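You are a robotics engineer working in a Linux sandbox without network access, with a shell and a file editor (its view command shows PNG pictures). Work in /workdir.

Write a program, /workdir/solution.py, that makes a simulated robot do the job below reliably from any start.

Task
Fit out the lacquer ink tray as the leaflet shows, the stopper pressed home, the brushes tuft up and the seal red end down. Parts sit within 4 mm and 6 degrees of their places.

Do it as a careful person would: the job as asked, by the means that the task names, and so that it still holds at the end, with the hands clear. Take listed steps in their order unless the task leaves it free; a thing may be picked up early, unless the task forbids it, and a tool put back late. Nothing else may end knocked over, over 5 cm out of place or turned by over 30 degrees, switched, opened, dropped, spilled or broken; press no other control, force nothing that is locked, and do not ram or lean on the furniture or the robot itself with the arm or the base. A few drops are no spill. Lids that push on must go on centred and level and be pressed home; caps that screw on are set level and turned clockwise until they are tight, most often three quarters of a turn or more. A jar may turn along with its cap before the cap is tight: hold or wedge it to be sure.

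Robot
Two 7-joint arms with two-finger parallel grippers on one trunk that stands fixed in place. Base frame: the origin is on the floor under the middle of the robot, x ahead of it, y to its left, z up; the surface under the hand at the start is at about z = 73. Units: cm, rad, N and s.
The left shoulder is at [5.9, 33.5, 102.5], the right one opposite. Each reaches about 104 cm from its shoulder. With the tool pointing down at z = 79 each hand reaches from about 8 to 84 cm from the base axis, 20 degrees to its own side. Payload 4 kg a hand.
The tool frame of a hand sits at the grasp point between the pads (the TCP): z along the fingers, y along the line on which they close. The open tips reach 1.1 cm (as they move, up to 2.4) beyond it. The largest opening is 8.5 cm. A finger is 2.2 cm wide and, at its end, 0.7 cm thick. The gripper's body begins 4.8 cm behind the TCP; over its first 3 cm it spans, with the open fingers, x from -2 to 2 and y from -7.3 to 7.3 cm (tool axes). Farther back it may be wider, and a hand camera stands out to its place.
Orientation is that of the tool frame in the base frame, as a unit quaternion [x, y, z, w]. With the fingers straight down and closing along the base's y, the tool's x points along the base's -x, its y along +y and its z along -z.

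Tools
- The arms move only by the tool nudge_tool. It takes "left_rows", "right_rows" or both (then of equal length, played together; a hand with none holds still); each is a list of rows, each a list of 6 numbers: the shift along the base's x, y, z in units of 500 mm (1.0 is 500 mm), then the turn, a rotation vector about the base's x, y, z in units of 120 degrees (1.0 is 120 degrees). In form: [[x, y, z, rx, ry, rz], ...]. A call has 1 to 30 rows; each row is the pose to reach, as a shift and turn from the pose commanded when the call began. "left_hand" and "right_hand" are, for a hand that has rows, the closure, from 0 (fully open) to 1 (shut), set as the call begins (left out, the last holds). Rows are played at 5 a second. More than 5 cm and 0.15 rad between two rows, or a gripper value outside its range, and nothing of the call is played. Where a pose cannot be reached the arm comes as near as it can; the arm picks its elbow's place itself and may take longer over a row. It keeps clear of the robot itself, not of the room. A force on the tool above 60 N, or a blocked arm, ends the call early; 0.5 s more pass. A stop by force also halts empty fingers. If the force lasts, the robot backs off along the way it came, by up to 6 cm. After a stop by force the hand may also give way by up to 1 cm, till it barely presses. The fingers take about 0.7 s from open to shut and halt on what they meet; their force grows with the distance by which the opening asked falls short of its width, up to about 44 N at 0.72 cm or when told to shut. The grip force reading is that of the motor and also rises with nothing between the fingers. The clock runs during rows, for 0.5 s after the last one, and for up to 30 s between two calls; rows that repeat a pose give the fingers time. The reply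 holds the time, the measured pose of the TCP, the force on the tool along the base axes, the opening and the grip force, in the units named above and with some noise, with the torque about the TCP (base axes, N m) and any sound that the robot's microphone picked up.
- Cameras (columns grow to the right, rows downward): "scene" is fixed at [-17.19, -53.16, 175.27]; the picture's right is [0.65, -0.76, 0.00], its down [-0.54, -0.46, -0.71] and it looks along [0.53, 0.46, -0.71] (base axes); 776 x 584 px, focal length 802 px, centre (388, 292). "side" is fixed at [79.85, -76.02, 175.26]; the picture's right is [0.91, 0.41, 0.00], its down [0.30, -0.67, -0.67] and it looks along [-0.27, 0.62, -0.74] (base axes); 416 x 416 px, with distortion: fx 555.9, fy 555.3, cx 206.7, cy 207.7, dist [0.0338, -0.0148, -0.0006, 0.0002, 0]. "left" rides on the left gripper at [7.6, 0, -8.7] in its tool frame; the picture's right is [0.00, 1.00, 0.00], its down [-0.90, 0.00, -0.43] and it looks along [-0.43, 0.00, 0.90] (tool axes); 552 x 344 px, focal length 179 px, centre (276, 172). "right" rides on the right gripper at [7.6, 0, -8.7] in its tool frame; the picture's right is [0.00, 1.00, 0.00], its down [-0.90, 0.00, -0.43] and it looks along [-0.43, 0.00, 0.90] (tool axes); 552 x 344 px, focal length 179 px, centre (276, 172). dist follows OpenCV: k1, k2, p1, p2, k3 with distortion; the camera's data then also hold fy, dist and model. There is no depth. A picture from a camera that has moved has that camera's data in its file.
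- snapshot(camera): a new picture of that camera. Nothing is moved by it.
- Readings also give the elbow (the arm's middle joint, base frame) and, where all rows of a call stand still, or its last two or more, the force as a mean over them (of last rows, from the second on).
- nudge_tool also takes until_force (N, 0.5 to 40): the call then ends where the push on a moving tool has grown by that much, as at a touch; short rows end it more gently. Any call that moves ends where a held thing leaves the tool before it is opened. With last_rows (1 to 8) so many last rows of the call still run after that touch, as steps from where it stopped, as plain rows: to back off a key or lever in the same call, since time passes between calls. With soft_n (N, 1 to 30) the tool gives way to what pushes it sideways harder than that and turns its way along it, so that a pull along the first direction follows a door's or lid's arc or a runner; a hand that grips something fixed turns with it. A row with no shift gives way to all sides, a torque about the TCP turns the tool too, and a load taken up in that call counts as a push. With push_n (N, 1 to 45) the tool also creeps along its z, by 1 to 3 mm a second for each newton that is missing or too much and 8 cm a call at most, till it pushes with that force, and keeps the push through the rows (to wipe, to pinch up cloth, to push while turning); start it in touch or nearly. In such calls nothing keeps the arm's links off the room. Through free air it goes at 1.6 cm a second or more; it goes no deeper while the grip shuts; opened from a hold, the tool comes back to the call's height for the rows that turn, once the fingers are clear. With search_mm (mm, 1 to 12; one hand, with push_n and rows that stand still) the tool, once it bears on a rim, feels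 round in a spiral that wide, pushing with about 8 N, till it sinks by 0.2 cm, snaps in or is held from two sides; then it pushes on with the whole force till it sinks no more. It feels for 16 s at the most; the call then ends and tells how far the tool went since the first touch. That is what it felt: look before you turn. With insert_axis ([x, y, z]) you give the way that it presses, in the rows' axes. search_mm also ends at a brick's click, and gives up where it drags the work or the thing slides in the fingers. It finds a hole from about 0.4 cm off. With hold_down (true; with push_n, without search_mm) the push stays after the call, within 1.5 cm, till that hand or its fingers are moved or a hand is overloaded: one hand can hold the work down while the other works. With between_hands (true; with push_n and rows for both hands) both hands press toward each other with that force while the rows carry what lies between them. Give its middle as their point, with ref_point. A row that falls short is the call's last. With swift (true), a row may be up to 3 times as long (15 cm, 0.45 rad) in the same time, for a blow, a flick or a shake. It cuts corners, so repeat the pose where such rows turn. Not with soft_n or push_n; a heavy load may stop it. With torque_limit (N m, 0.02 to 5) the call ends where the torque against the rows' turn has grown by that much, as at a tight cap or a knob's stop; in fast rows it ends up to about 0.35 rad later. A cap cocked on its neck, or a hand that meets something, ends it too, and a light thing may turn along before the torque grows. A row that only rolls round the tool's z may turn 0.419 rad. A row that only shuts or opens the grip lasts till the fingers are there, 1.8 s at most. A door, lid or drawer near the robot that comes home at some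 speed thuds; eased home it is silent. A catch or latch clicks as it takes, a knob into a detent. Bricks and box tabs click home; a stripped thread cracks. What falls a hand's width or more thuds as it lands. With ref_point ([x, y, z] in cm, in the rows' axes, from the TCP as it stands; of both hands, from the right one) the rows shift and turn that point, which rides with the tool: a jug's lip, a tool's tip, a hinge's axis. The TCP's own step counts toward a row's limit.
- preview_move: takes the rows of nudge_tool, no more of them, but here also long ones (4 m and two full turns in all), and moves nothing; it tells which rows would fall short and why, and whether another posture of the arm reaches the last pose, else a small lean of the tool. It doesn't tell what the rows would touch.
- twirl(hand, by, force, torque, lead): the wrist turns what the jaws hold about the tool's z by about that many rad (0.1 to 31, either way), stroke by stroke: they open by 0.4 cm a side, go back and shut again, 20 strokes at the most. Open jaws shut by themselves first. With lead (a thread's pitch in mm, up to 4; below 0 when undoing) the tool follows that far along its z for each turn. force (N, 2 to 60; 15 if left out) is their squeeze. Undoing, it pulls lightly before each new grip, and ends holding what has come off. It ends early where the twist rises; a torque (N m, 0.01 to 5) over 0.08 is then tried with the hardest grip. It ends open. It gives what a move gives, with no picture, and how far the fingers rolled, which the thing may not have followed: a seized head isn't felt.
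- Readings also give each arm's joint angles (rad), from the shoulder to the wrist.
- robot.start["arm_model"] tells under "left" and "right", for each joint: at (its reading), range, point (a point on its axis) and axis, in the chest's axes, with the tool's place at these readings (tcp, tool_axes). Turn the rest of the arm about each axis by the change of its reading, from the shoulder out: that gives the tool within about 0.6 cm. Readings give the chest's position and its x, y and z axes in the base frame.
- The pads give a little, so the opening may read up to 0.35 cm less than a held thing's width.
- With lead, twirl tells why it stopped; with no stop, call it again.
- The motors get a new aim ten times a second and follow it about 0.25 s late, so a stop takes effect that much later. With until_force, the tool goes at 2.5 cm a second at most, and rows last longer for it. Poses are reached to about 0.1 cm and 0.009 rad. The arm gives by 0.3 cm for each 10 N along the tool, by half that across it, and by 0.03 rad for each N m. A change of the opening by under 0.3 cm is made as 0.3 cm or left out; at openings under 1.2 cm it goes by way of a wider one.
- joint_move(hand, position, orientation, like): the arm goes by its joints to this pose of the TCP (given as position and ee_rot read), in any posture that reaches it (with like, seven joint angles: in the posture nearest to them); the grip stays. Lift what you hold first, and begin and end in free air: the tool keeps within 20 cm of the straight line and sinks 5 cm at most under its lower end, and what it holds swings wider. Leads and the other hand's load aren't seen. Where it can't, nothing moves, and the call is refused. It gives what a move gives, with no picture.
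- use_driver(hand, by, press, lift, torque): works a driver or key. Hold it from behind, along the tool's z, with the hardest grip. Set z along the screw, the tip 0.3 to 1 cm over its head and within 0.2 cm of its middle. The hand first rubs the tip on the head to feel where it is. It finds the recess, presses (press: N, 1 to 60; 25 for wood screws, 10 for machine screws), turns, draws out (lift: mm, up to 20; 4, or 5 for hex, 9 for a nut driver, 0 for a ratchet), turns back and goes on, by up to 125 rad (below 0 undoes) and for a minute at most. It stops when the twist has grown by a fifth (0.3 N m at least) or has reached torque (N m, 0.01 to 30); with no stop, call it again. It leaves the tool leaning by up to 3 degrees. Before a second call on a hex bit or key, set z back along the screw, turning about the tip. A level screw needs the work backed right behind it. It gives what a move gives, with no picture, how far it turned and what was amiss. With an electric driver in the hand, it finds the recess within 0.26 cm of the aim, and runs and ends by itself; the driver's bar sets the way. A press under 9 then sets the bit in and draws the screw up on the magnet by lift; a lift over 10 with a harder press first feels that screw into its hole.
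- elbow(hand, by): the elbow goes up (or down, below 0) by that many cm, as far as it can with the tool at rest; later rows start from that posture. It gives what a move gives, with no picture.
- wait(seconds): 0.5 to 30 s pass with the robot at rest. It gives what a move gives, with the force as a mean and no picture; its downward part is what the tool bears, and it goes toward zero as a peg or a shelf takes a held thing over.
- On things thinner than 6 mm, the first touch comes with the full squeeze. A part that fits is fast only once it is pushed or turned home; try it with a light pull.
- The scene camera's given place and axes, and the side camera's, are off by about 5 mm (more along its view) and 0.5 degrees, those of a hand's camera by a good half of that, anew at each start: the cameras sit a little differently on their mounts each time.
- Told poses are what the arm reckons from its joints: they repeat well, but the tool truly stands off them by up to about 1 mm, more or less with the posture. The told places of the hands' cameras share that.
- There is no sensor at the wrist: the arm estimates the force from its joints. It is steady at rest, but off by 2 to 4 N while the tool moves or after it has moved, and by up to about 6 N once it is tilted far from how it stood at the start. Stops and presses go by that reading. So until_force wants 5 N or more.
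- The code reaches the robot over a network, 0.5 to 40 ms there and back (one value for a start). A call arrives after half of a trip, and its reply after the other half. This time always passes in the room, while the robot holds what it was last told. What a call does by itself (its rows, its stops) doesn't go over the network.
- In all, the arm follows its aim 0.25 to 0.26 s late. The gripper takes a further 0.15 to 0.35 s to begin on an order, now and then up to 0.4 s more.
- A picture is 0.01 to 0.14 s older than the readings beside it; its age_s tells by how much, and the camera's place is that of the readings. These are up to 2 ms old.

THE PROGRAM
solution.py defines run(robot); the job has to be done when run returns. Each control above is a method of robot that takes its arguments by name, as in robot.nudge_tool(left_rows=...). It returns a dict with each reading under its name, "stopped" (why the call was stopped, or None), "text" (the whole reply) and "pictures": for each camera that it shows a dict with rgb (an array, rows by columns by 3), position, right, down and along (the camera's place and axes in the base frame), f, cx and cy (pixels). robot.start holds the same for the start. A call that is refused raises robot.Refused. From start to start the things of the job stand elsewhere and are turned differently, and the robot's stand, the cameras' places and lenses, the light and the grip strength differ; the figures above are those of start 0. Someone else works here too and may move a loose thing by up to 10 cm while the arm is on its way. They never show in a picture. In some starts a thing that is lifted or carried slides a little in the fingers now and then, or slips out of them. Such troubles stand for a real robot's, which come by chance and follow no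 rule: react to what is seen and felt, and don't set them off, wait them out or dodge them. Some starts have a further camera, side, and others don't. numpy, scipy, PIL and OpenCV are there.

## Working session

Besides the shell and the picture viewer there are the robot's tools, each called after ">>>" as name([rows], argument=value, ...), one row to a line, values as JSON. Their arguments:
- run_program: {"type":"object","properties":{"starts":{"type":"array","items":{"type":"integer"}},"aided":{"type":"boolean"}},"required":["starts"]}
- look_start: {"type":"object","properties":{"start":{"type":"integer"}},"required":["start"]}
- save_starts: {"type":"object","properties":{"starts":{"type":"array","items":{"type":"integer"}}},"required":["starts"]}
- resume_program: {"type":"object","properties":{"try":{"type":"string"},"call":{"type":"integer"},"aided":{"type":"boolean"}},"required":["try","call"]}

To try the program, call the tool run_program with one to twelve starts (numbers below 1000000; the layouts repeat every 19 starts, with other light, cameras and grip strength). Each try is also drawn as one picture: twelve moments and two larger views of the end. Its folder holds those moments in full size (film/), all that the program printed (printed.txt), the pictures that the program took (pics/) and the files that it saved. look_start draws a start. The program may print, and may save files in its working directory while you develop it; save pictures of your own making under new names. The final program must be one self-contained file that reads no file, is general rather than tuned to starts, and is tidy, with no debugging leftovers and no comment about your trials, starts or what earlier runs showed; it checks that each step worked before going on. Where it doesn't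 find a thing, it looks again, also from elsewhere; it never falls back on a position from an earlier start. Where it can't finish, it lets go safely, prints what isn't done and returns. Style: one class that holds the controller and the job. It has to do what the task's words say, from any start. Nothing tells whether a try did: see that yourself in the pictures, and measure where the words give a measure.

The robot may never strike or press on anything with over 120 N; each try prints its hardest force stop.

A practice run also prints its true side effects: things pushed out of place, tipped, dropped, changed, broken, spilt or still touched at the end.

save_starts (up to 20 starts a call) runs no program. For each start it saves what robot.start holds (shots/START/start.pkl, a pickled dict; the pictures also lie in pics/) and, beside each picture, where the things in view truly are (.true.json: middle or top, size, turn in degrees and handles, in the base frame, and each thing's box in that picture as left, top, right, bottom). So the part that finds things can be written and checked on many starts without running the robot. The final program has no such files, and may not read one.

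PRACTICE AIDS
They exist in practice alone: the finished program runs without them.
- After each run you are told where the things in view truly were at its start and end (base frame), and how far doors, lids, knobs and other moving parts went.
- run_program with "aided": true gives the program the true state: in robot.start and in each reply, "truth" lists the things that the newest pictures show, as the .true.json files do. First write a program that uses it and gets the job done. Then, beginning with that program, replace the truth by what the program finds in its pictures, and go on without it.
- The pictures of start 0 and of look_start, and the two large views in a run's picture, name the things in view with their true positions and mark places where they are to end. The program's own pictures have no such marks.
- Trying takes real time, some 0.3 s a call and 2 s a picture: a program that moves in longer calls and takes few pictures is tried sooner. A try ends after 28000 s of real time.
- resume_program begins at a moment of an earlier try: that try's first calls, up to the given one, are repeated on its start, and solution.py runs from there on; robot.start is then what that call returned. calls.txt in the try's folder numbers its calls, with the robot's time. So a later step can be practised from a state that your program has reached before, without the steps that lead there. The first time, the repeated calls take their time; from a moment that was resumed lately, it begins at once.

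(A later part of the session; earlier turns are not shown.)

```bash
cd /workdir && sed -n 401,790p src/f_job.py
```

```text
    def locate(self, name):
        """Looks at a thing from close by, from several sides if need be, until its pose is beyond doubt."""
        views, searches = [], 0
        while name not in self.missing or searches < 3:
            if name in self.missing:
                self.search(name, searches)
                views, searches = [], searches + 1
                continue
            views.append(self.peek(name, views or self.views[-1:]))
            if not self.track(name):
                self.missing.add(name)
            elif self.resolve(name) or len(views) == 3:
                return
        raise RuntimeError(f"the {name} is not to be found")

    # ---- planning

    def seat(self, name):
        return self.poses[self.parts[name].host] @ self.parts[name].seat

    def transfer(self, name, source, target, allowance=0.0, skew=np.eye(4)):
        """The best way to take a part at one pose and let go of it at another, or up to the allowance above.

        With a skew the fingers come turned, to reach further or to find room, and the part follows as they shut.
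        """
        part, relief = self.parts[name], self.relief(without=name)
        frames = [squared(part, pose) @ part.symmetries for pose in (source, target)]
        sites, allowances = [site_of(relief, placed(pose, part.solids)) for pose in (source, target)], (0.1, allowance)
        best = None
        for pinch, hand in itertools.product(part.pinches, SIDE):
            grasps, own = grasps_of(part, pinch)
            pads = shift(z=fingertip(pinch.width) - 0.7)
            skews = pads @ skew @ inverse(pads), np.eye(4)
            ends = [self.discomfort(hand, poses @ grasps[:, grasps.shape[1] // 2, None] @ each)
                    for poses, each in zip(frames, skews)]
            turns, places = np.nonzero(np.isfinite(own + sum(table.min(1) for table in ends)[:, None]))
            grasps, own, ends = grasps[turns, places], own[turns, places], [table[turns] for table in ends]
            for table, poses, each, site, drop in zip(ends, frames, skews, sites, allowances):
                tips = carry(np.float32(grasps @ each), gripper_points(pinch.width)[0]).reshape(-1, 3)
                room = headroom(site.shut, carry(np.float32(poses), tips).reshape(len(poses), len(own), 16, 3))
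                table[room.T < 0.12 - drop] = np.inf

            def examine(end, rows, columns):
                tools = frames[end][columns] @ grasps[rows] @ skews[end]
                cost, gaps, _ = fit_at(sites[end], tools, pinch.width, allowances[end])
                beyond = np.isinf(postures(hand, tools)[1] + postures(hand, shift(z=HOVER) @ tools)[1])
                return np.where(beyond, np.inf, cost), gaps, tools

            found = cheapest(own, ends, lambda *index: examine(*index)[0], best.cost if best else np.inf)
            if found:
                cost, row, columns = found
                _, (gap,), (tool,) = examine(0, [row], columns[:1])
                best = SimpleNamespace(cost=cost, hand=hand, tool=tool, gap=gap, pinch=pinch, grasp=grasps[row],
                                       target=target, allowance=allowance, skew=skew)
        return best

    def resting_places(self, name):
        """Poses on the bare board, well clear of all else, in which a part can be set down."""
        part, relief = self.parts[name], self.relief(without=name)
        room = CELL * cv2.distanceTransform(np.uint8(abs(relief - self.board[2, 3]) < 0.05), cv2.DIST_L2, 5)
        spot = RELIEF_ORIGIN + CELL * np.array(np.unravel_index(room.argmax(), room.shape))
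        attitudes = {tuple(np.round((attitude @ twin)[2, :3], 1) + 0.0): attitude @ twin
                     for twin in (*part.twins, np.eye(4)) for attitude in part.attitudes}
        poses = [shift(*spot, self.board[2, 3]) @ turn("z", yaw) @ laid(part, attitude)
                 for attitude in attitudes.values() if abs(attitude[2, :3]) @ part.size < 6 * part.size.min()
                 for yaw in range(0, 360, 45)]
        return [pose for pose in poses if headroom(relief, carry(pose, part.edges.points)) > -0.05]

    def plan(self, name):
        """The next transfer of a part: into its seat, or to a place from which it can be taken in a better way."""
        source, seat, allowance = self.poses[name], self.seat(name), self.parts[name].allowance
        rolls = [turn("x", roll) for roll in (0, -8, 8, -16, 16)]
        direct = next(filter(None, (self.transfer(name, source, seat, allowance, roll) for roll in rolls)), None)
        if direct and (direct.cost < 6.5 or name in self.staged):
            return direct
        stages = []
        for place in self.resting_places(name):
            onward = self.transfer(name, place, seat, allowance)
            if onward or angle(place[2, :3], source[2, :3]) < 35:
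                stages.append((onward.cost if onward else np.inf, place))
        stages.sort(key=lambda stage: stage[0])
        for skew in [turn("z", twist) for twist in (0, -20, 20, -35, 35)] + rolls[1:]:
            for cost, place in stages:
                if direct and direct.cost < cost + 1.5:
                    break
                first = self.transfer(name, source, place, 0.0, skew)
                if first and not (direct and direct.cost < first.cost + 1.5):
                    return first
            if direct:
                return direct
        raise RuntimeError("the fingers cannot take it where it lies")

    def placing(self, targets, allowance):
        """The best of these poses for the part as it is held, with the opening and the height for letting go."""
        part, relief, options = self.parts[self.held], self.relief(), []
        for target in targets:
            tools = target @ part.symmetries @ inverse(self.hold)
            cost, gaps, drops = fit_at(site_of(relief, placed(target, part.solids)), tools, self.width, allowance)
            cost += self.discomfort(self.hand, tools)
            best = cost.argmin()
            options.append(SimpleNamespace(cost=cost[best], target=target, symmetry=part.symmetries[best],
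                                           gap=gaps[best], drop=drops[best]))
        if not options or min(option.cost for option in options) == np.inf:
            raise RuntimeError("it cannot be set down as it is held")
        return min(options, key=lambda option: option.cost)

    # ---- handling

    def approach(self, name):
        """Brings the open hand over a part, and plans anew until a look from there bears the plan out."""
        for _ in range(4):
            plan, before = self.plan(name), self.poses[name]
            self.use(plan.hand)
            self.travel(shift(z=HOVER) @ plan.tool, plan.gap)
            self.look()
            if not self.track(name):
                self.missing.add(name)
            if name in self.missing or apart(self.parts[name], before, self.poses[name]) > 0.8:
                self.locate(name)
                continue
            self.resolve(name)
            plan = self.transfer(name, self.poses[name], plan.target, plan.allowance, plan.skew)
            if plan and plan.hand == self.hand:
                return plan
        raise RuntimeError("it does not stay in its place")

    def take(self, name, plan):
        """Grips a part as planned and lifts it a little."""
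        above, width = shift(z=HOVER) @ plan.tool, plan.pinch.width
        if (abs(difference(self.tool(), above)) > np.repeat([0.7, 0.1], 3)).any():
            self.travel(above, plan.gap)
        if abs(self.gap() - plan.gap) > 0.3:
            self.grip(plan.gap)
        self.trim(above, 0.2)
        if not self.glide(plan.tool, until_force=8.0):
            self.trim(plan.tool, 0.14)
        if self.tool()[2, 3] > plan.tool[2, 3] + 0.25:
            raise RuntimeError("the fingers met something on their way down")
        off = difference(np.eye(4), inverse(self.tool()) @ plan.tool)
        self.since[name] = self.count
        self.missing.add(name)
        self.clasp(width - 0.35, width + 0.35 if plan.skew[0, 0] == 1 else plan.gap - 0.2)
        self.missing.discard(name)
        self.held, self.width = name, round(self.gap(), 1)
        self.hold = self.grasp = rigid(off * (1, 0, 1, 0, 1, 0)) @ inverse(plan.grasp)
        self.glide(shift(z=1.5) @ self.tool(), 0.8)

    def clasp(self, least, most):
        """Shuts the fingers, and opens them again unless they halt between these openings."""
        gap = self.gap()
        self.grip(0.0)
        if not least < self.gap() < most:
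            self.grip(gap)
            raise RuntimeError("the fingers did not close on it")

    def meeting(self, name, taker):
        """Where to hold the part for the other hand, and the grasp with which that can take it and seat it."""
        part, seat = self.parts[name], self.seat(name)
        width = part.pinches[0].width
        grasps = np.array([shift(x, 0.0, part.size[2] + fingertip(width) - 1.0) @ DOWN @ turn("z", flip)
                           for x in np.arange(-4.0, 4.1, 0.5) for flip in (0, 180)])
        cost = fit_at(site_of(self.relief(), placed(seat, part.solids)), seat @ grasps, width, 0.0)[0]
        cost += self.discomfort(taker, seat @ grasps) + part.heft * abs(grasps[:, 0, 3])
        giver, points = placed(inverse(self.hold), gripper_solids(PASSING_GAP)), np.vstack(gripper_points(PASSING_GAP)[1:])
        cost += [np.inf if clearance(carry(grasp, points), giver).min() < 1.5 else 0.0 for grasp in grasps]
        poses = np.array([shift(x, 0.0, 99.0) @ turn("z", yaw) @ turn("x", roll)
                          for x in (45.0, 55.0) for yaw in range(0, 360, 15) for roll in (-45, 45)])
        tools = poses @ inverse(self.hold)
        cost = cost + self.discomfort(taker, poses[:, None] @ grasps)
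        cost += (self.discomfort(self.hand, tools) + 20 * SIDE[self.hand] * tools[:, 1, 2])[:, None]
        if cost.min() == np.inf:
            raise RuntimeError("the other hand cannot take it")
        place, grasp = np.unravel_index(cost.argmin(), cost.shape)
        return tools[place], grasps[grasp]

    def pass_over(self, name):
        """Passes a part that is held by its top and bottom to the other hand, which takes it by its sides."""
        giver, (taker,) = self.hand, set(SIDE) - {self.hand}
        place, grasp = self.meeting(name, taker)
        self.travel(place)
        self.sight_load(self.look())
        tool, width = self.poses[name] @ grasp, self.parts[name].pinches[0].width
        self.hand, self.held, keeper = taker, None, giver
        try:
            self.travel(tool @ shift(z=-10.0), PASSING_GAP)
            self.glide(tool, until_force=8.0)
            self.trim(tool, 0.14)
            self.clasp(width - 0.35, width + 0.35)
            off = difference(np.eye(4), inverse(self.tool()) @ tool)
            self.hold = self.grasp = rigid(off * (1, 0, 1, 0, 1, 0)) @ inverse(grasp)
            self.hand, self.width, keeper = giver, round(self.gap(), 1), taker
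            self.grip(PASSING_GAP)
        finally:
            self.glide(self.tool() @ shift(z=-10.0))
            self.use(keeper)
            self.held = name

    def sight_load(self, view, touched=False):
        """Corrects the held part's pose. Carried, it may have slid down the pads; touched, swivelled on them."""
        part, pose, sights = self.parts[self.held], view.tool @ self.grasp, self.sights(self.held, [view])
        pads, axis = carry(view.tool, np.array([0.0, 0.0, fingertip(self.width) - 0.8])), view.tool[:3, 1]
        slides, swivels = (grid.ravel() for grid in np.meshgrid(np.arange(0.0, 0.05 if touched else 2.5, 0.08),
                                                                np.linspace(-1.0, 1.0, 21) ** 3))
        steps = np.c_[np.outer(slides, unit(axis * axis[2] - (0, 0, 1))), np.outer(swivels * 1.5 / part.size.max(), axis)]
        trials = stepped(pose, steps, pads)
        totals = support([witness(sights[0], part, pose)], trials)
        doubt = (0.05 if touched else 0.14) * steps.any(1) + 0.2 * abs(swivels)
        pose = trials[(merit(totals) / (totals[1] + totals[3] + 1).mean() - doubt).argmax()]
        stiffness = springs([0.06, 0.05, 0.06, 0.4, 2.0, 0.4], view.tool[:3, :3])
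        self.put(self.held, align(sights, part, pose, stiffness, (3, 2, 2), about=carry(inverse(pose), pads)))
        self.grasp, self.hold = inverse(view.tool) @ pose, inverse(view.tool) @ self.poses[self.held]

    def sight_seat(self, name, view):
        """A part's seat as this view shows it. The noted pose of its host is corrected as well."""
        part = self.parts[name]
        host, pose, sights = self.parts[part.host], self.poses[part.host], self.sights(part.host, [view])
        moved = polish(sights, host, pose, leeway(host, 0.4) * (1, 1, 0.03, 0.03, 0.03, 1), rounds=6)
        rivals = [align(sights, host, each, springs([0.3, 0.3, 0.05, 0.25, 0.25, 2.0]), (3, 2, 2), about=part.seat[:3, 3])
                  for each in (pose, flat(moved, pose[2, 3]))]
        fits = [quality(judge(sights, host, rival), trust=12.0) for rival in rivals]
        if max(fits) < GLIMPSED:
            self.missing.update((part.host, "tray"))
            raise RuntimeError(f"the {part.host} is not in its place")
        seen = rivals[int(fits[1] > fits[0] + 0.03)]
        self.put(part.host, flat(seen, pose[2, 3]))
        return seen @ part.seat

    def insert(self, name):
        """Sets the held part into its seat: aims by sight, then lowers it by touch until it is in its guides."""
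        part, placing = self.parts[name], self.placing([self.seat(name)], self.parts[name].allowance + 0.5)
        seat, across = self.seat(name), np.eye(4)

        def aim(height):
            return shift(z=height) @ across @ seat @ placing.symmetry @ inverse(self.hold)

        self.travel(aim(part.depth + 2.5))
        for count, (x, y) in enumerate(PROBES):
            for height in (0.3,) if count else (0.8, 0.3):
                view = self.look()
                self.sight_load(view, touched=count > 0)
                seat = self.sight_seat(name, view)
                across = shift(*(flat(view.tool, 0.0)[:3, :2] @ (x, y)))
                self.trim(aim(part.depth + height), height / 5)
            site = site_of(self.relief(), placed(seat, part.solids))
            _, gap, drop = fit_at(site, aim(0.0)[None], self.width, 9.0)[:, 0]
            self.glide(aim(min(drop, part.allowance) or -0.6), 0.5, until_force=6.0)
            height = self.tool()[2, 3] - aim(0.0)[2, 3]
            if height < np.clip(part.depth - 0.4, 0.22, 1.5):
                return self.release(gap)
            if abs(height - part.depth) > 0.25:
                self.grasp = self.hold = inverse(self.tool()) @ shift(z=part.depth - height) @ self.tool() @ self.grasp
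            self.glide(shift(z=0.7) @ self.tool())
        raise RuntimeError("it does not go in")

    def set_down(self, places):
        """Sets the held part down on the board, at the best of these places."""
        placing = self.placing(places, 0.8)
        tool = placing.target @ placing.symmetry
        self.travel(shift(z=2.0) @ tool @ inverse(self.hold))
        self.sight_load(self.look())
        self.trim(shift(z=1.0) @ tool @ inverse(self.hold), 0.3)
        self.glide(shift(z=placing.drop or -1.2) @ tool @ inverse(self.hold), 0.5, until_force=6.0)
        self.release(placing.gap)

    def release(self, gap):
        self.since[self.held], self.held = self.count, None
        self.grip(gap)
        self.glide(shift(z=HOVER + 0.5) @ self.tool())

    def let_go(self):
        """Frees the hand after a step went wrong."""
        if self.held:
            self.glide(shift(z=2.0) @ self.tool())
            try:
                self.set_down(self.resting_places(self.held))
            except RuntimeError:
                if self.held:
                    self.glide(shift(z=-20.0) @ self.tool(), until_force=6.0)
                    self.release(self.width + 1.0)
        else:
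            self.glide(shift(z=HOVER) @ self.tool())

    def press(self, name):
        """Presses a part home with the shut fingers in small steps that keep the push straight, then eases off."""
        top = carry(self.poses[name], np.r_[0.0, 0.0, self.parts[name].size[2]])
        tools = np.array([upright(*top, yaw) @ shift(z=-fingertip(0.0)) for yaw in range(0, 360, 15)])
        cost = fit_at(site_of(self.relief(without=name), []), tools, 0.0, 0.0)[0] + self.discomfort(self.hand, tools)
        tool = tools[cost.argmin()]
        self.travel(shift(z=1.5) @ tool, 0.0)
        self.trim(shift(z=0.8) @ tool, 0.12)
        idle = self.force()
        self.glide(shift(z=-0.6) @ tool, 0.5, until_force=7.0)
        spot, way, home = self.tool()[:3, 3], np.zeros(3), False
        for _ in range(18):
            push, snapped = self.force() - idle, "snap" in self.reading["text"]
            if home or push[2] > PRESS_FORCE or self.tool()[2, 3] < tool[2, 3] - 0.9:
                break
            step = np.r_[(spot - self.tool()[:3, 3] + SIDEWAYS_GIVE * push)[:2], -0.2]
            self.play([shift(*step) @ self.tool()] * 3)
            way, home = way + step, snapped
        self.glide(shift(*-way + (0.0, 0.0, 0.3)) @ self.tool(), 0.2)
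        self.glide(shift(z=HOVER + 1.0) @ self.tool())
        if not home and push[2] < PRESS_FORCE:
            raise RuntimeError("it does not take the push")

    def misfit(self, name, pose, seat):
        """How far a part at this pose is from a seat, where 1 is as far as it may be."""
        part = self.parts[name]
        off = np.linalg.norm((pose - seat)[:3, 3])
        if len(part.symmetries) > 4:
            return max(off / 0.4, angle(pose[:3, 2], seat[:3, 2]) / 6)
        turns = [np.linalg.norm(difference(seat, pose @ symmetry)[3:]) for symmetry in part.symmetries]
        return max(off / 0.4, np.degrees(min(turns)) / 6)

    def seated(self, name, view):
        """Whether this view shows a part in its seat, the right way round."""
        part, seat = self.parts[name], self.sight_seat(name, view)
        sights, floors = self.sights(name, [view]), (np.full(RELIEF_SHAPE, seat[2, 3], np.float32), self.floors(name)[1])
        snug = polish(sights, part, seat, np.array([part.play, part.play, 0.001, 0.001, 0.001, 0.001]) / 2, rounds=6)
        loose = polish(sights, part, seat, leeway(part, 0.4), floors)
        rivals = [align(sights, part, snug, springs([part.play, part.play, 0.04, 0.3, 0.3, 2.0]), (3, 2, 2)),
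                  align(sights, part, loose, springs([0.2] * 3 + [3] * 3), (2, 2))]
        fits = [quality(judge(sights, part, rival)) for rival in rivals]
        pose = rivals[int(fits[1] > fits[0] + 0.15)]
        twin, clear = likeliest(sights, part, pose)
        pose = twin if clear else pose
        if max(fits) < GLIMPSED or self.misfit(name, pose, seat) > 0.8:
            return False
        self.put(name, pose)
        return True

    # ---- the leaflet's steps

    def move(self, name):
        """Takes a part to its seat, or first to a place where it is easier to take. Returns whether it is seated."""
        plan = self.approach(name)
        self.take(name, plan)
        if plan.pinch.passing:
            self.pass_over(name)
        elif np.linalg.norm((plan.target - self.seat(name))[:3, 3]) > 1.5:
            self.set_down([plan.target])
            self.staged.add(name)
            return False
        self.insert(name)
        return self.seated(name, self.look())

    def attempt(self, name):
        """One go at a step, or a second look at one that is done. Returns whether the part is then in its seat."""
        for host in ("tray", self.parts[name].host):
            if host in self.missing:
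                self.locate(host)
        if name in self.done and self.seated(name, self.peek(name)):
            return True
        self.done.discard(name)
        self.locate(name)
        near = self.misfit(name, self.poses[name], self.seat(name)) < 3.0
        if not (near and self.seated(name, self.views[-1]) or self.move(name)):
            return False
        if name == "stopper":
            self.press(name)
            return self.seated(name, self.peek(name))
        return True

    def fit(self, name):
        """Brings a part into its seat, trying again where that goes wrong."""
        trouble = "it does not stay in its seat"
        for _ in range(8):
            try:
                if self.attempt(name):
                    self.done.add(name)
                    return
            except RuntimeError as error:
                trouble = error
                self.let_go()
        raise RuntimeError(f"{name}: {trouble}")

    def run(self):
        try:
            self.survey()
            for name in STEPS:
                self.fit(name)
            self.park()
        except RuntimeError as error:
            print(f"Stopped ({error}).")
        undone = [name for name in dict.fromkeys(STEPS) if name not in self.done]
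        print("Not done: " + ", ".join(undone) if undone else "The ink tray is fitted out.")


def run(robot):
    InkTrayJob(robot).run()
```

```bash
cd /workdir && cat hooks.py && cat ed.py && cat replay.py && cat t_route.py && cat lg.sh build.sh
```

```text
# ======================================================================= development only
import pickle, sys, time, traceback
np.set_printoptions(precision=2, suppress=True, linewidth=250)
_NAME = {'purple inkstone': 'inkstone', 'ink stick rest': 'rest', 'vermilion ink stick': 'ink stick', 'copper water dropper': 'dropper',
         'seal paste pot': 'pot', 'blue porcelain lid': 'lid', 'walnut brush stand': 'stand', 'bamboo writing brush': 'bamboo brush',
         'black writing brush': 'black brush', 'red writing brush': 'red brush', 'green stone seal': 'seal', 'brass stopper': 'stopper',
         'lacquer ink tray': 'tray'}
_Q = []
_quality = quality
def quality(totals, trust=0.0):
    _Q.append(_quality(totals, trust)); return _Q[-1]
class TimeUp(Exception): pass
class DevJob(InkTrayJob):
    def __init__(s, robot):
        s.logf = open('log.txt', 'w'); s.states = []; s.truth = {}; s.events = []; s.name = ''; s.verbose = False; s.given_up = set()
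        class Tap:
            def __getattr__(_, k): return getattr(robot, k)
            def snapshot(_, camera): s.snap = robot.snapshot(camera=camera); return s.snap
        super().__init__(Tap())
    def p(s, *a): print('%5.0f' % s.reading['t'], *a, file=s.logf, flush=True)
    def ev(s, *a): s.p('!!', *a); s.events.append('%.0f ' % s.reading['t'] + ' '.join(map(str, a)))
    def q(s): r = np.array(_Q); _Q.clear(); return r
    def err(s, n):
        t = s.truth.get(n)
        if t is None or n not in s.poses: return ''
        part, pose = s.parts[n], s.poses[n]; per = 360 / len(part.symmetries)
        dy = (np.degrees(np.arctan2(pose[1, 0], pose[0, 0])) - t['yaw'] + per / 2) % per - per / 2 if per > 20 else 0
        return 'err %s yaw %.1f tilt %.1f/%d' % (carry(pose, part.middle) - t['centre'], dy, np.degrees(np.arccos(np.clip(pose[2, 2], -1, 1))), t['tilt'])
    def command(s, control, **k):
        if s.reading['t'] > LIMIT: raise TimeUp
        try: super().command(control, **k)
        finally:
            r, h = s.reading, s.hand; sound = [x for x in r if 'sound' in x or 'heard' in x]
            if r['stopped'] or sound or s.verbose or k.get('until_force', 9.0) != 9.0 or control != 'nudge_tool':
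                s.p('    ', control[:5], h[0], {a: b for a, b in k.items() if a in ('until_force', 'push_n')}, np.array(r[h + '_position']), 'F', r[h + '_force'], 'T', r[h + '_ft_torque'], 'gap', r[h + '_finger_gap'], r[h + '_finger_force'],
                    (r['stopped'] or '').split('): ')[-1][:45], [(x, r[x]) for x in sound])
                if sound and 'snap' not in str(r[sound[0]]): s.ev('sound', r[sound[0]])
            extra = [l for l in r['text'].split('\n') if l and l.split(':')[0] not in r and not l.startswith('stopped')]
            if extra: s.p('     text', ' | '.join(extra)[:200])
    def look(s, hand=None):
        v = super().look(hand); hand = v.hand
        for t in s.snap.get('truth') or []: s.truth[_NAME.get(t['name'], t['name'])] = t
        s.states.append(dict(tag=sys._getframe(1).f_code.co_name, name=s.name, hand=hand, tool=v.tool, gap=v.gap, number=v.number, t=s.reading['t'],
                             poses=dict(s.poses), since=dict(s.since), done=list(s.done), more=dict(missing=set(s.missing), staged=set(s.staged)), cameras=dict(s.cameras), board=s.board, colours=dict(s.board_colours),
                             held=s.held, hold=s.hold, grasp=s.grasp, width=s.width, truth=dict(s.truth), joints=s.reading[hand + '_joint angles'],
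                             lens={k: x for k, x in s.snap['pictures'][hand].items() if k != 'rgb'}))
        s.p('  look', v.number, s.states[-1]['tag'], hand[0]); _Q.clear()
        return v
    def travel(s, goal, gap=None):
        super().travel(goal, gap); d = difference(s.tool(), goal); a, c = postures(s.hand, goal)
        s.p('    travel', s.hand[0], goal[:3, 3], goal[:3, 2], 'miss', d[:3], np.round(d[3:] * 1000), 'q', np.array(s.reading[s.hand + '_joint angles']), a[4:], 'c %.1f' % c)
    def swing_to(s, goal, gap): s.ev('swing', s.name); s.p('    from', s.tool()[:3, 3], s.tool()[:3, 2], s.reading[s.hand + '_joint angles'], 'to', goal[:3, 3], goal[:3, 2]); super().swing_to(goal, gap)
    def trim(s, goal, slack):
        s.trims = [difference(s.tool(), goal)]; super().trim(goal, slack)
        s.p('    trim %.2f' % slack, len(s.trims) - 1, ' '.join('%d' % x for x in np.round(s.trims[-1] * [100, 100, 100, 1000, 1000, 1000])))
    def correct_camera(s, views):
        c = s.cameras[s.hand]; super().correct_camera(views); s.p('cal', s.hand, difference(np.eye(4), inverse(c) @ s.cameras[s.hand]) * [1, 1, 1, 57, 57, 57], s.err('tray'))
    def find(s, n, views, area, count=10):
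        pose, fit = super().find(n, views, area, count)
        if count < 10: del _Q[:-1]; return pose, fit
        old = s.poses.get(n); s.poses[n] = pose; s.p('find', n, len(views), 'q %.2f' % fit, s.err(n)); _Q.clear()
        if old is None: del s.poses[n]
        else: s.poses[n] = old
        return pose, fit
    def track(s, n):
        r = super().track(n); s.p('  track', n, r, s.q(), s.err(n)); return r
    def search(s, n, k): s.ev('search', n, k); super().search(n, k)
    def pass_over(s, n):
        s.ev('pass', n); s.verbose = True
        try: super().pass_over(n)
        finally: s.verbose = False
    def set_down(s, places): s.ev('set down', s.held); super().set_down(places)
    def resolve(s, n):
        r = super().resolve(n); s.p('  resolve', n, r, s.err(n)); t = s.truth.get(n); part = s.parts[n]
        if t and t['tilt'] < 45 and part.twins:
            c = [s.poses[n] @ w for w in (np.eye(4), *part.twins)]
            k = int(np.argmin([min(np.linalg.norm(difference(p @ y, turn('z', t['yaw']))[3:]) for y in part.symmetries) for p in c]))
            if np.linalg.norm(difference(c[0], c[k])[3:]) > 0.08: s.ev('twin wrong', n, bool(r), round(np.degrees(np.linalg.norm(difference(c[0], c[k])[3:]))))
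        return r
    def take(s, n, plan):
        s.p('take', n, plan.hand, 'cost %.1f' % plan.cost, 'lean %.0f' % angle(plan.tool[:3, 2], np.array([0, 0, -1.])), 'gap', plan.gap, 'skew' * int(plan.skew[1, 1] < 1), 'grasp', plan.grasp[:3, 3], plan.grasp[:3, 2], s.err(n))
        super().take(n, plan); s.p('  held', s.gap(), s.reading[s.hand + '_finger_force'], s.reading[s.hand + '_force'])
    def sight_load(s, view, touched=False):
        g = s.grasp; super().sight_load(view, touched); pads = shift(z=fingertip(s.width) - .8); d = difference(pads, s.hold @ inverse(g) @ pads)
        s.p('  load', s.q(), d[:3], np.degrees(d[3:]), s.err(s.held))
        if not np.allclose(s.grasp, g, atol=0.003): s.ev('slid', s.held, d[:3], np.round(np.degrees(d[4]), 1))
    def sight_seat(s, n, view):
        old = s.seat(n)
        try: seat = super().sight_seat(n, view)
        finally: q = s.q()
        d = difference(old, seat); s.p('  seat', q, d[:3], np.degrees(d[3:]), s.err(s.parts[n].host)); return seat
    def glide(s, goal, pace=1.5, **k):
        r = super().glide(goal, pace, **k)
        if sys._getframe(1).f_code.co_name == 'trim': s.trims.append(difference(s.tool(), goal))
        if s.held and 'until_force' in k and sys._getframe(1).f_code.co_name == 'insert':
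            h = (s.poses[s.held] - s.seat(s.held))[:3, 3]; s.p('  sunk to', h); s.probes += 1
        return r
    def insert(s, n):
        s.probes = 0
        try: return super().insert(n)
        finally:
            if s.probes > 1: s.ev('probes', n, s.probes)
    def press(s, n):
        s.verbose = True
        try: super().press(n)
        finally: s.verbose = False
    def seated(s, n, view):
        r = super().seated(n, view); s.p('  seated', n, r, s.q(), 'misfit %.2f' % s.misfit(n, s.poses[n], s.seat(n)), s.err(n))
        if not r: s.ev('unseated', n)
        return r
    def attempt(s, n):
        s.p('=== attempt', n); s.tries += 1
        if s.tries > TRIES: raise StopIteration
        try: return super().attempt(n)
        except RuntimeError as e: s.ev('FAIL', n, str(e)[:60]); raise
    def fit(s, n):
        s.name = n; s.tries = 0
        if n in s.given_up: return
        try: super().fit(n)
        except (RuntimeError, StopIteration): s.ev('GAVE UP', n); s.given_up.add(n)
def run(robot):
    job = DevJob(robot)
    try: job.run()
    except TimeUp: job.ev('TIME UP')
    except Exception: job.ev(traceback.format_exc()[-500:])
    finally:
        pickle.dump(job.states, open('states.pkl', 'wb')); open('events.txt', 'w').write('\n'.join(job.events) + '\n'); print(len(job.events), 'events, t', job.reading['t'], 'cpu', round(time.process_time()))
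"""Edits on the sources: put(name, text) replaces a function or method, sub(old, new) replaces text."""
import glob,re
def _files(): return sorted(glob.glob('/workdir/src/*.py'))
def sub(old,new,files=None):
    hits=[f for f in files or _files() if old in open(f).read()]
    assert len(hits)==1 and open(hits[0]).read().count(old)==1,(old,hits)
    s=open(hits[0]).read(); open(hits[0],'w').write(s.replace(old,new))
def put(name,text,method=False):
    ind='    ' if method else ''
    pat=re.compile(r'^(?:%s@.*\n)?%sdef %s\(.*\n(?:(?:%s    .*)?\n)*'%(ind,ind,name,ind),re.M)
    hits=[(f,m) for f in _files() if ('f_job' in f)==method for m in pat.finditer(open(f).read())]
    assert len(hits)==1,(name,len(hits))
    f,m=hits[0]; s=open(f).read(); old=m.group(0); tail=old[len(old.rstrip('\n')):]
    open(f,'w').write(s[:m.start()]+(text.strip('\n')+tail if text.strip() else '')+s[m.end():])
def meth(name,text): put(name,text,True)
from dev import *
class Run:
    def __init__(s,name):
        s.name=name; s.dir='/workdir/runs/'+name; s.S=pickle.load(open(s.dir+'/states.pkl','rb'))
        s.files=[f for f in sorted(glob.glob(s.dir+'/pics/*.png'),key=lambda f:int(os.path.basename(f).split('_')[0])) if not os.path.basename(f).startswith('000')]
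        assert len(s.files)==len(s.S),(len(s.files),len(s.S)); s.cache={}
        s.survey=[st['number'] for k,st in enumerate(s.S[:-1]) if k<24 and (st['tag']=='overlook' and not st['name'] or st['tag']=='correct_camera' and s.S[k+1]['tag']!='correct_camera')]
    def rgb(s,k): return cv2.imread(s.files[k])[...,::-1]
    def view(s,k,cameras=None):
        st=s.S[k]
        if k not in s.cache:
            rgb=s.rgb(k); v=view_of(dict(st['lens'],rgb=rgb)); v.rgb=rgb; v.hand,v.gap,v.tool,v.number=st['hand'],st['gap'],st['tool'],k; s.cache[k]=v
            if len(s.cache)>40: del s.cache[next(x for x in s.cache if x not in s.survey)]
        v=s.cache[k]; v.pose=v.tool@(cameras or s.S[-1]['cameras'])[v.hand]; return v
    def job(s,k,cls=None):
        """The job as it stood just after look k."""
        st=s.S[k]; j=(cls or InkTrayJob).__new__(cls or InkTrayJob); j.parts=KIT; j.cameras=dict(st['cameras']); j.board_colours=dict(st['colours'])
        j.poses,j.since,j.done,j.missing=dict(st['poses']),dict(st['since']),set(st['done']),set(); j.staged=set(); j.count=k+1
        j.hand,j.held,j.hold,j.grasp,j.width=st['hand'],st['held'],st['hold'],st['grasp'],st['width']
        j.reading={}
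        for h in SIDE:
            last=[x for x in s.S[:k+1] if x['hand']==h][-1]
            j.reading.update({h+'_position':last['tool'][:3,3],h+'_ee_rot':Rotation.from_matrix(last['tool'][:3,:3]).as_quat(),h+'_finger_gap':last['gap'],h+'_joint angles':last['joints']})
        j.lay_board(st['board']); j.survey_views=[s.view(x) for x in s.survey if x<=k]
        j.views=[s.view(x) for x in [x for x in range(k+1) if not s.S[x]['held']][-10:]]
        for a,b in st.get('more',{}).items(): setattr(j,a,b)
        return j
    def index(s,name=None,tag=None): return [k for k,st in enumerate(s.S) if name in (None,st['name']) and tag in (None,st['tag'])]
KIT=kit()
def err(pose,n,t):
    if t is None: return ''
    part=KIT[n]; per=360/len(part.symmetries)
    dy=(np.degrees(np.arctan2(pose[1,0],pose[0,0]))-t['yaw']+per/2)%per-per/2 if per>20 else 0
    return '%s y%.1f t%.1f/%d'%(carry(pose,part.middle)-t['centre'],dy,np.degrees(np.arccos(np.clip(pose[2,2],-1,1))),t['tilt'])
def sheet(ims,out='/workdir/v/a.png',cols=4,labels=None): mont(ims,out,cols=cols,scale=1,labels=labels)
def runs(pat): return [Run(os.path.basename(d)) for d in sorted(glob.glob('/workdir/runs/'+pat))]
def crop(v,c,r,size=200,items=(),gain=.75):
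    p,d=project(v,np.array([c],float)); p=p[0]; h=max(r*179/d[0],10); f=size/2/h
    M=np.array([[f,0,size/2-p[0]*f],[0,f,size/2-p[1]*f]])
    im=cv2.warpAffine(np.ascontiguousarray(v.rgb[...,::-1]),M,(size,size),flags=cv2.INTER_CUBIC); im=(255*(im/255.)**gain).astype(np.uint8)
    for (model,pose),col in zip(items,[(0,255,0),(255,0,255),(255,255,0),(0,0,255)]*9):
        q=project(v,carry(pose,model.edges.points[outline(model,pose,v.pose[:3,3])]))[0]@M[:,:2].T+M[:,2]
        for x in q[(abs(q)<5000).all(1)]: cv2.circle(im,(int(round(x[0])),int(round(x[1]))),1,col,-1)
    return im
def fixed_twin(pose,n,t):
    c=[pose@w for w in (np.eye(4),*KIT[n].twins)]
    return min(c,key=lambda p:np.linalg.norm(difference(p,turn('z',t['yaw']))[3:]))
def rectify(v,pose,xs,ys,z,s=24):
    g=np.stack(np.meshgrid(np.arange(*xs,1/s),np.arange(ys[1],ys[0],-1/s),[z]),-1)[:,:,0]
    return sample(np.ascontiguousarray(v.rgb[...,::-1]),project(v,g,pose)[0],cv2.INTER_CUBIC)
def truepose(n,t,az=90):
    p=turn('z',t['yaw']+az)@turn('x',t['tilt'] if t['tilt']>2 else 0)@turn('z',-az)
    return shift(*(np.array(t['centre'])-carry(p,KIT[n].middle)))@p
def surveyed(r,upto):
    k=r.survey[-1]; j=r.job(k); P=r.S[k+1]['poses']; T=r.S[k+1]['truth']; j.poses={'tray':P['tray']}; j.cameras=r.S[k+1]['cameras']; j.lay_board(P['tray'])
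    for n in list(KIT)[1:list(KIT).index(upto)]: j.poses[n]=P[n]; j.since[n]=0
    return j,T
from replay import *
def case(run,t):
    R=Run(run); k=max(i for i,s in enumerate(R.S) if s['t']<=t+.5); j=R.job(k); j.poses=dict(R.S[k+1]['poses']); return j,R.S[k+1]['tool'],R.S[k+1]['gap']
CASES=[('014_start24',370),('014_start24',503),('014_start27',631),('014_start27',682),('014_start33',683),('014_start35',108),('014_start35',207)]
if __name__=='__main__':
  for run,t in CASES:
    j,goal,gap=case(run,t); start=j.tool(); relief=widened(j.relief(),1.2); print(run,t,np.round(j.reading[j.hand+'_joint angles'],1),postures(j.hand,start)[0].round(1),postures(j.hand,goal)[0].round(1))
    for poses,righted,detour in sweeps(start,goal,np.array([45.,20*SIDE[j.hand],0])):
        poses[:,2,3]=j.safe_heights(relief,poses,max(j.gap(),gap)); a,c=postures(j.hand,poses[np.r_[0:400:14,-1]])
        if righted==0 or detour>.4: print('  ',righted,'%.1f'%detour,''.join('X' if x==np.inf else str(min(int(x),9)) for x in c),'jump %.1f j%d'%(abs(np.diff(a,axis=0)).max(),abs(np.diff(a,axis=0)).max(0).argmax()+1),'z',poses[[0,100,200,300,-1],2,3].round())
#!/bin/bash
# lg.sh run from to [grep -v pattern]
awk -v a=$2 -v b=$3 '$1>=a && $1<=b' /workdir/runs/$1/log.txt | grep -v -E "${4:-travel|look }" | sed -E 's/ +/ /g; s/\[ /[/g; s/the force on the tool changed by as much as a/FORCE/; s/ \[\]$//; s/\{.until_force.: ([0-9]+).0\}/u\1/; s/ T \[[^]]*\]//' | cut -c1-${W:-150}
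#!/bin/bash
# ./build.sh final | ./build.sh CHEAT LIMIT TRIES
cd /workdir; cat src/*.py > solution.py
if [ "$1" != final ]; then cat hooks.py >> solution.py; echo "CHEAT, LIMIT, TRIES = $1, $2, $3" >> solution.py; fi
python -c "import ast;ast.parse(open('solution.py').read())" && wc -l solution.py
```

```bash
cd /workdir && time ./py t_route.py 2>&1 | cut -c1-150 | head -60; grep -h -A3 "swing" runs/014*/log.txt | cut -c1-220 | head -40
```

```text
014_start24 370 [ 0.   1.1 -0.   1.2 -0.3  1.5 -0.4] [-0.1  1.1 -0.4  1.2 -0.1  1.4 -0.7] [-0.6  1.  -0.4  1.7 -0.6  0.9  2.3]
   0 0.1 000000000000000000000000000000 jump 2.2 j5 z [79. 79. 79. 79. 79.]
   0 0.5 000000000000000000000000000000 jump 2.6 j5 z [79. 79. 79. 79. 79.]
   1 0.5 000000000000000000000000000000 jump 1.1 j7 z [79. 79. 79. 79. 79.]
   0 0.2 000000000000000000000000000000 jump 5.4 j7 z [79. 79. 79. 79. 79.]
   0 0.6 000000000000000000000000000000 jump 5.4 j7 z [79. 79. 79. 79. 79.]
   1 0.6 000000000000000000000000000000 jump 5.5 j7 z [79. 79. 79. 79. 79.]
014_start24 503 [ 0.1  0.8  0.2  1.2 -1.   1.2 -1.3] [-0.3  0.9 -0.5  1.2 -0.4  1.  -1.6] [ 0.6  1.3 -0.2  0.6  0.9  1.6  1.1]
   0 0.1 000000000000000000000000000000 jump 4.2 j7 z [96. 96. 96. 96. 96.]
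   0 0.5 000000001111110000000000000000 jump 3.5 j7 z [96. 96. 96. 96. 97.]
   1 0.5 000000000000000000000000000000 jump 5.6 j7 z [96. 96. 96. 97. 97.]
   0 0.2 00000XXXXXXXXXXXXXXXXXXXXXXXX0 jump 0.6 j3 z [97. 97. 97. 97. 97.]
   0 0.6 000000000XXXXXXXXXXXXXXXXXXXX0 jump 0.6 j3 z [97. 97. 96. 96. 97.]
   1 0.6 000000000000000000000000001X00 jump 0.4 j5 z [96. 96. 96. 97. 97.]
014_start27 631 [-0.3  1.  -0.2  0.9 -0.5  1.3 -1.5] [-0.4  1.  -0.4  0.9 -0.4  1.3 -1.6] [ 0.4  1.3 -0.2  0.6  0.9  1.5  1.2]
   0 0.1 000000000000000000000000000000 jump 4.4 j7 z [97. 97. 97. 97. 97.]
   0 0.5 000000000111111100000000000000 jump 3.4 j7 z [96. 95. 95. 95. 97.]
   1 0.5 000000000000000000000000000000 jump 5.7 j7 z [96. 95. 95. 95. 97.]
   0 0.2 000XXXXXXXXXXXXXXXXXXXXXXXXXX0 jump 0.5 j3 z [97. 97. 97. 97. 97.]
   0 0.6 0000000XXXXXXXXXXXXXXXXXXXXX00 jump 0.6 j3 z [97. 95. 95. 96. 97.]
   1 0.6 00000000000000000000000000XX00 jump 0.4 j5 z [97. 95. 95. 96. 97.]
014_start27 682 [-0.2  1.   0.2  0.8 -0.8  1.4 -1.3] [-0.4  1.1 -0.4  0.8 -0.4  1.3 -1.5] [ 0.2  1.3 -0.4  0.4  0.8  1.7  1.2]
   0 0.1 0000000000000000000000000000XX jump 5.0 j7 z [95. 95. 95. 95. 95.]
   0 0.5 00000000000000000000000000000X jump 4.2 j7 z [95. 94. 93. 93. 95.]
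   1 0.5 00000000000000000000000000000X jump 5.6 j7 z [95. 93. 93. 93. 95.]
   0 0.2 00XXXXXXXXXXXXXXXXXXXXXXXXXXXX jump 0.6 j3 z [95. 95. 95. 95. 95.]
   0 0.6 000000000XXXXXXXXXXXXXXXXXXXXX jump 0.6 j3 z [95. 94. 93. 94. 95.]
   1 0.6 000000000000000000000000000XXX jump 0.4 j3 z [95. 94. 93. 94. 95.]
014_start33 683 [-0.9  0.9 -1.1  2.4  2.   0.4  2.1] [-0.9  1.1 -1.3  2.4  1.8  0.6  2.3] [-0.4  1.  -0.4  1.4 -0.1  1.4 -0.7]
   0 0.1 322110000000000000000000000000 jump 3.6 j5 z [81. 82. 83. 83. 84.]
   0 0.5 322111000000000000000000000000 jump 3.6 j5 z [81. 82. 83. 83. 84.]
   1 0.5 311000000000000000000000000000 jump 3.8 j7 z [81. 82. 83. 83. 84.]
   0 0.2 3XXXXXX21000000000000000000000 jump 6.0 j5 z [81. 82. 83. 83. 84.]
   0 0.6 3XXXXXX21000000000000000000000 jump 5.9 j5 z [81. 82. 83. 83. 84.]
   1 0.6 322100000000000000000000000000 jump 0.4 j5 z [81. 82. 83. 83. 84.]
014_start35 108 [ 0.1  1.  -0.9  0.9  1.   1.2  2.3] [ 0.2  0.9 -0.4  1.   0.6  1.   2.5] [ 0.2  1.2 -0.4  0.6  0.3  1.4 -0.7]
   0 0.1 0000000000000000000XXXXXXX0000 jump 5.7 j7 z [92. 91. 91. 91. 91.]
   0 0.5 0000000000000000000000000000XX jump 5.5 j7 z [95. 97. 97. 97. 97.]
   1 0.5 0000000000000000000000000000XX jump 5.8 j7 z [95. 97. 97. 97. 97.]
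   0 0.2 0000000000XXXXXXXXXXXXXX000000 jump 0.5 j3 z [92. 90. 88. 86. 85.]
   0 0.6 0000000000000000000000000000XX jump 0.6 j3 z [97. 97. 97. 97. 97.]
   1 0.6 0000000000000000000000000000XX jump 0.6 j3 z [97. 97. 97. 97. 97.]
014_start35 207 [ 0.3  1.4 -1.1  0.3  1.1  1.6  0.2] [ 0.3  1.3 -0.4  0.3  0.4  1.5  0.3] [ 0.7  1.  -0.   1.3  1.   0.7  1.5]
   0 0.1 0XXXXXXXXXXXXXXXXX000000000000 jump 0.5 j5 z [83. 83. 83. 83. 83.]
   0 0.5 XX0000000000000000000000000000 jump 0.6 j3 z [89. 93. 93. 93. 88.]
   1 0.5 XX0000000000000000000000000000 jump 0.6 j3 z [90. 93. 93. 93. 88.]
   0 0.2 XXXXXXXXXXXXXXX000000000000000 jump 5.4 j7 z [92. 92. 92. 92. 92.]
   0 0.6 XXXX00000000000000000000000000 jump 5.1 j7 z [94. 96. 96. 96. 92.]
   1 0.6 XXX000000000000000000000000000 jump 5.6 j7 z [94. 96. 96. 96. 91.]
  370 !! swing stopper
  370     from [ 49.01 -19.4   78.71] [-0.56  0.32 -0.77] [0.042, 1.059, -0.033, 1.229, -0.34, 1.464, -0.445] to [ 53.21 -24.12  79.22] [ 0.01  0.75 -0.66]
  381      joint r {} [ 53.21 -24.09 104.01] F [-4.3, 0.8, -1.8] T [0.06, -0.27, -0.48] gap 5.02 0.1  []
  384     travel r [ 53.21 -24.12  79.22] [ 0.01  0.75 -0.66] miss [-0.06  0.04  0.03] [-1. -2. -3.] q [-0.62  1.04 -0.52  1.68 -0.52  0.83  2.26] [-0.63  0.86  2.35] c 0.0
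--
  506 !! swing bamboo brush
  506     from [ 69.4  -16.97  96.17] [ 0.16  0.62 -0.77] [0.068, 0.782, 0.248, 1.211, -0.942, 1.222, -1.358] to [ 69.69 -14.07  84.16] [ 0.18 -0.68 -0.71]
  516      joint r {} [ 69.74 -14.05  97.97] F [1.3, -0.2, 2.1] T [0.17, 0.17, -0.13] gap 5.05 0.1  []
  519     travel r [ 69.69 -14.07  84.16] [ 0.18 -0.68 -0.71] miss [ 0.    0.06 -0.02] [ 3. -1. -4.] q [0.61 1.28 0.04 0.57 0.7  1.6  1.15] [0.89 1.65 1.1 ] c 0.1
--
    0 !! swing 
    0     from [ 54.55 -39.   101.96] [ 0.  0. -1.] [0.405, 0.55, 0.902, 1.381, -0.428, 1.412, -2.649] to [ 38. -45. 102.] [ 0.  0. -1.]
   11      joint r {} [ 38.02 -45.02 103.96] F [0.2, 0.8, 0.9] T [-0.24, 0.08, 0.13] gap 8.5 0.1  []
   12     travel r [ 38. -45. 102.] [ 0.  0. -1.] miss [-0.01 -0.05 -0.04] [-2.  1. -5.] q [-1.24  0.25 -1.07  1.8   0.23  1.23 -2.51] [ 0.28  1.24 -2.57] c 0.0
--
  418 !! swing stopper
  418     from [66.78 -6.92 84.2 ] [-0.03 -0.72 -0.69] [0.382, 1.094, 0.253, 1.035, -1.169, 1.154, -1.216] to [66.81 -8.63 83.72] [ 0.  0. -1.]
  420      nudge l {} [ 66.8   -6.88 104.03] F [0.3, 0.9, -0.9] T [-0.15, 0.08, -0.24] gap 2.9 0.1  []
  420      joint l {} [ 66.8   -6.88 104.03] F [0.3, 0.9, -0.9] T [-0.15, 0.08, -0.24] gap 2.9 0.1  []
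--
  421 !! swing stopper
  421     from [ 66.85  -6.87 107.  ] [-0.03 -0.72 -0.69] [0.377, 0.895, 0.323, 0.705, -1.056, 1.475, -1.653] to [69.57 -8.94 80.89] [ 0.64  0.   -0.77]
  433      joint l {} [ 69.56  -8.94 103.96] F [-1.0, -0.5, -1.3] T [0.0, -0.01, -0.04] gap 2.9 0.1  []
  436     travel l [69.57 -8.94 80.89] [ 0.64  0.   -0.77] miss [ 0.03 -0.03  0.02] [ 1. -0.  4.] q [ 0.59  1.06 -0.36  1.21  1.32  0.75  1.49] [1.17 0.67 1.53] c 0.2
--
  439 !! swing stopper
  439     from [69.56 -8.88 81.45] [ 0.64 -0.   -0.77] [0.588, 1.054, -0.365, 1.211, 1.307, 0.757, 1.501] to [66.63 -8.76 83.74] [ 0.  0. -1.]
  441      nudge l {} [ 69.53  -8.99 103.96] F [-0.1, 0.0, -1.5] T [-0.09, 0.06, -0.16] gap 5.0 0.0  []
  441      joint l {} [ 69.53  -8.99 103.96] F [-0.1, 0.0, -1.5] T [-0.09, 0.06, -0.16] gap 5.0 0.0  []
--
  456 !! swing stopper
  456     from [ 66.34 -11.55  83.31] [ 0.01 -0.64 -0.76] [0.264, 1.119, -0.316, 0.965, -0.485, 0.859, -1.662] to [66.77 -8.82 83.78] [ 0.  0. -1.]
  458      nudge l {} [ 66.24 -11.53 103.96] F [0.4, 0.8, 0.5] T [-0.12, -0.02, -0.18] gap 5.0 0.1  []
  458      joint l {} [ 66.24 -11.53 103.96] F [0.4, 0.8, 0.5] T [-0.12, -0.02, -0.18] gap 5.0 0.1  []
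--
  460 !! swing stopper
  460     from [ 66.37 -11.57 106.92] [ 0.01 -0.64 -0.76] [0.33, 0.944, -0.229, 0.538, -0.447, 1.365, -1.988] to [69.53 -9.14 80.95] [ 0.64  0.   -0.77]
  473      joint l {} [ 69.48  -9.17 104.  ] F [-0.7, 0.5, -1.2] T [-0.18, -0.03, -0.13] gap 5.0 0.0  []
  476     travel l [69.53 -9.14 80.95] [ 0.64  0.   -0.77] miss [-0.06 -0.01  0.06] [-1. -2.  2.] q [ 0.59  1.07 -0.36  1.2   1.31  0.76  1.5 ] [1.17 0.67 1.54] c 0.2
--
real	0m3.892s
user	0m3.108s
sys	0m0.273s
```

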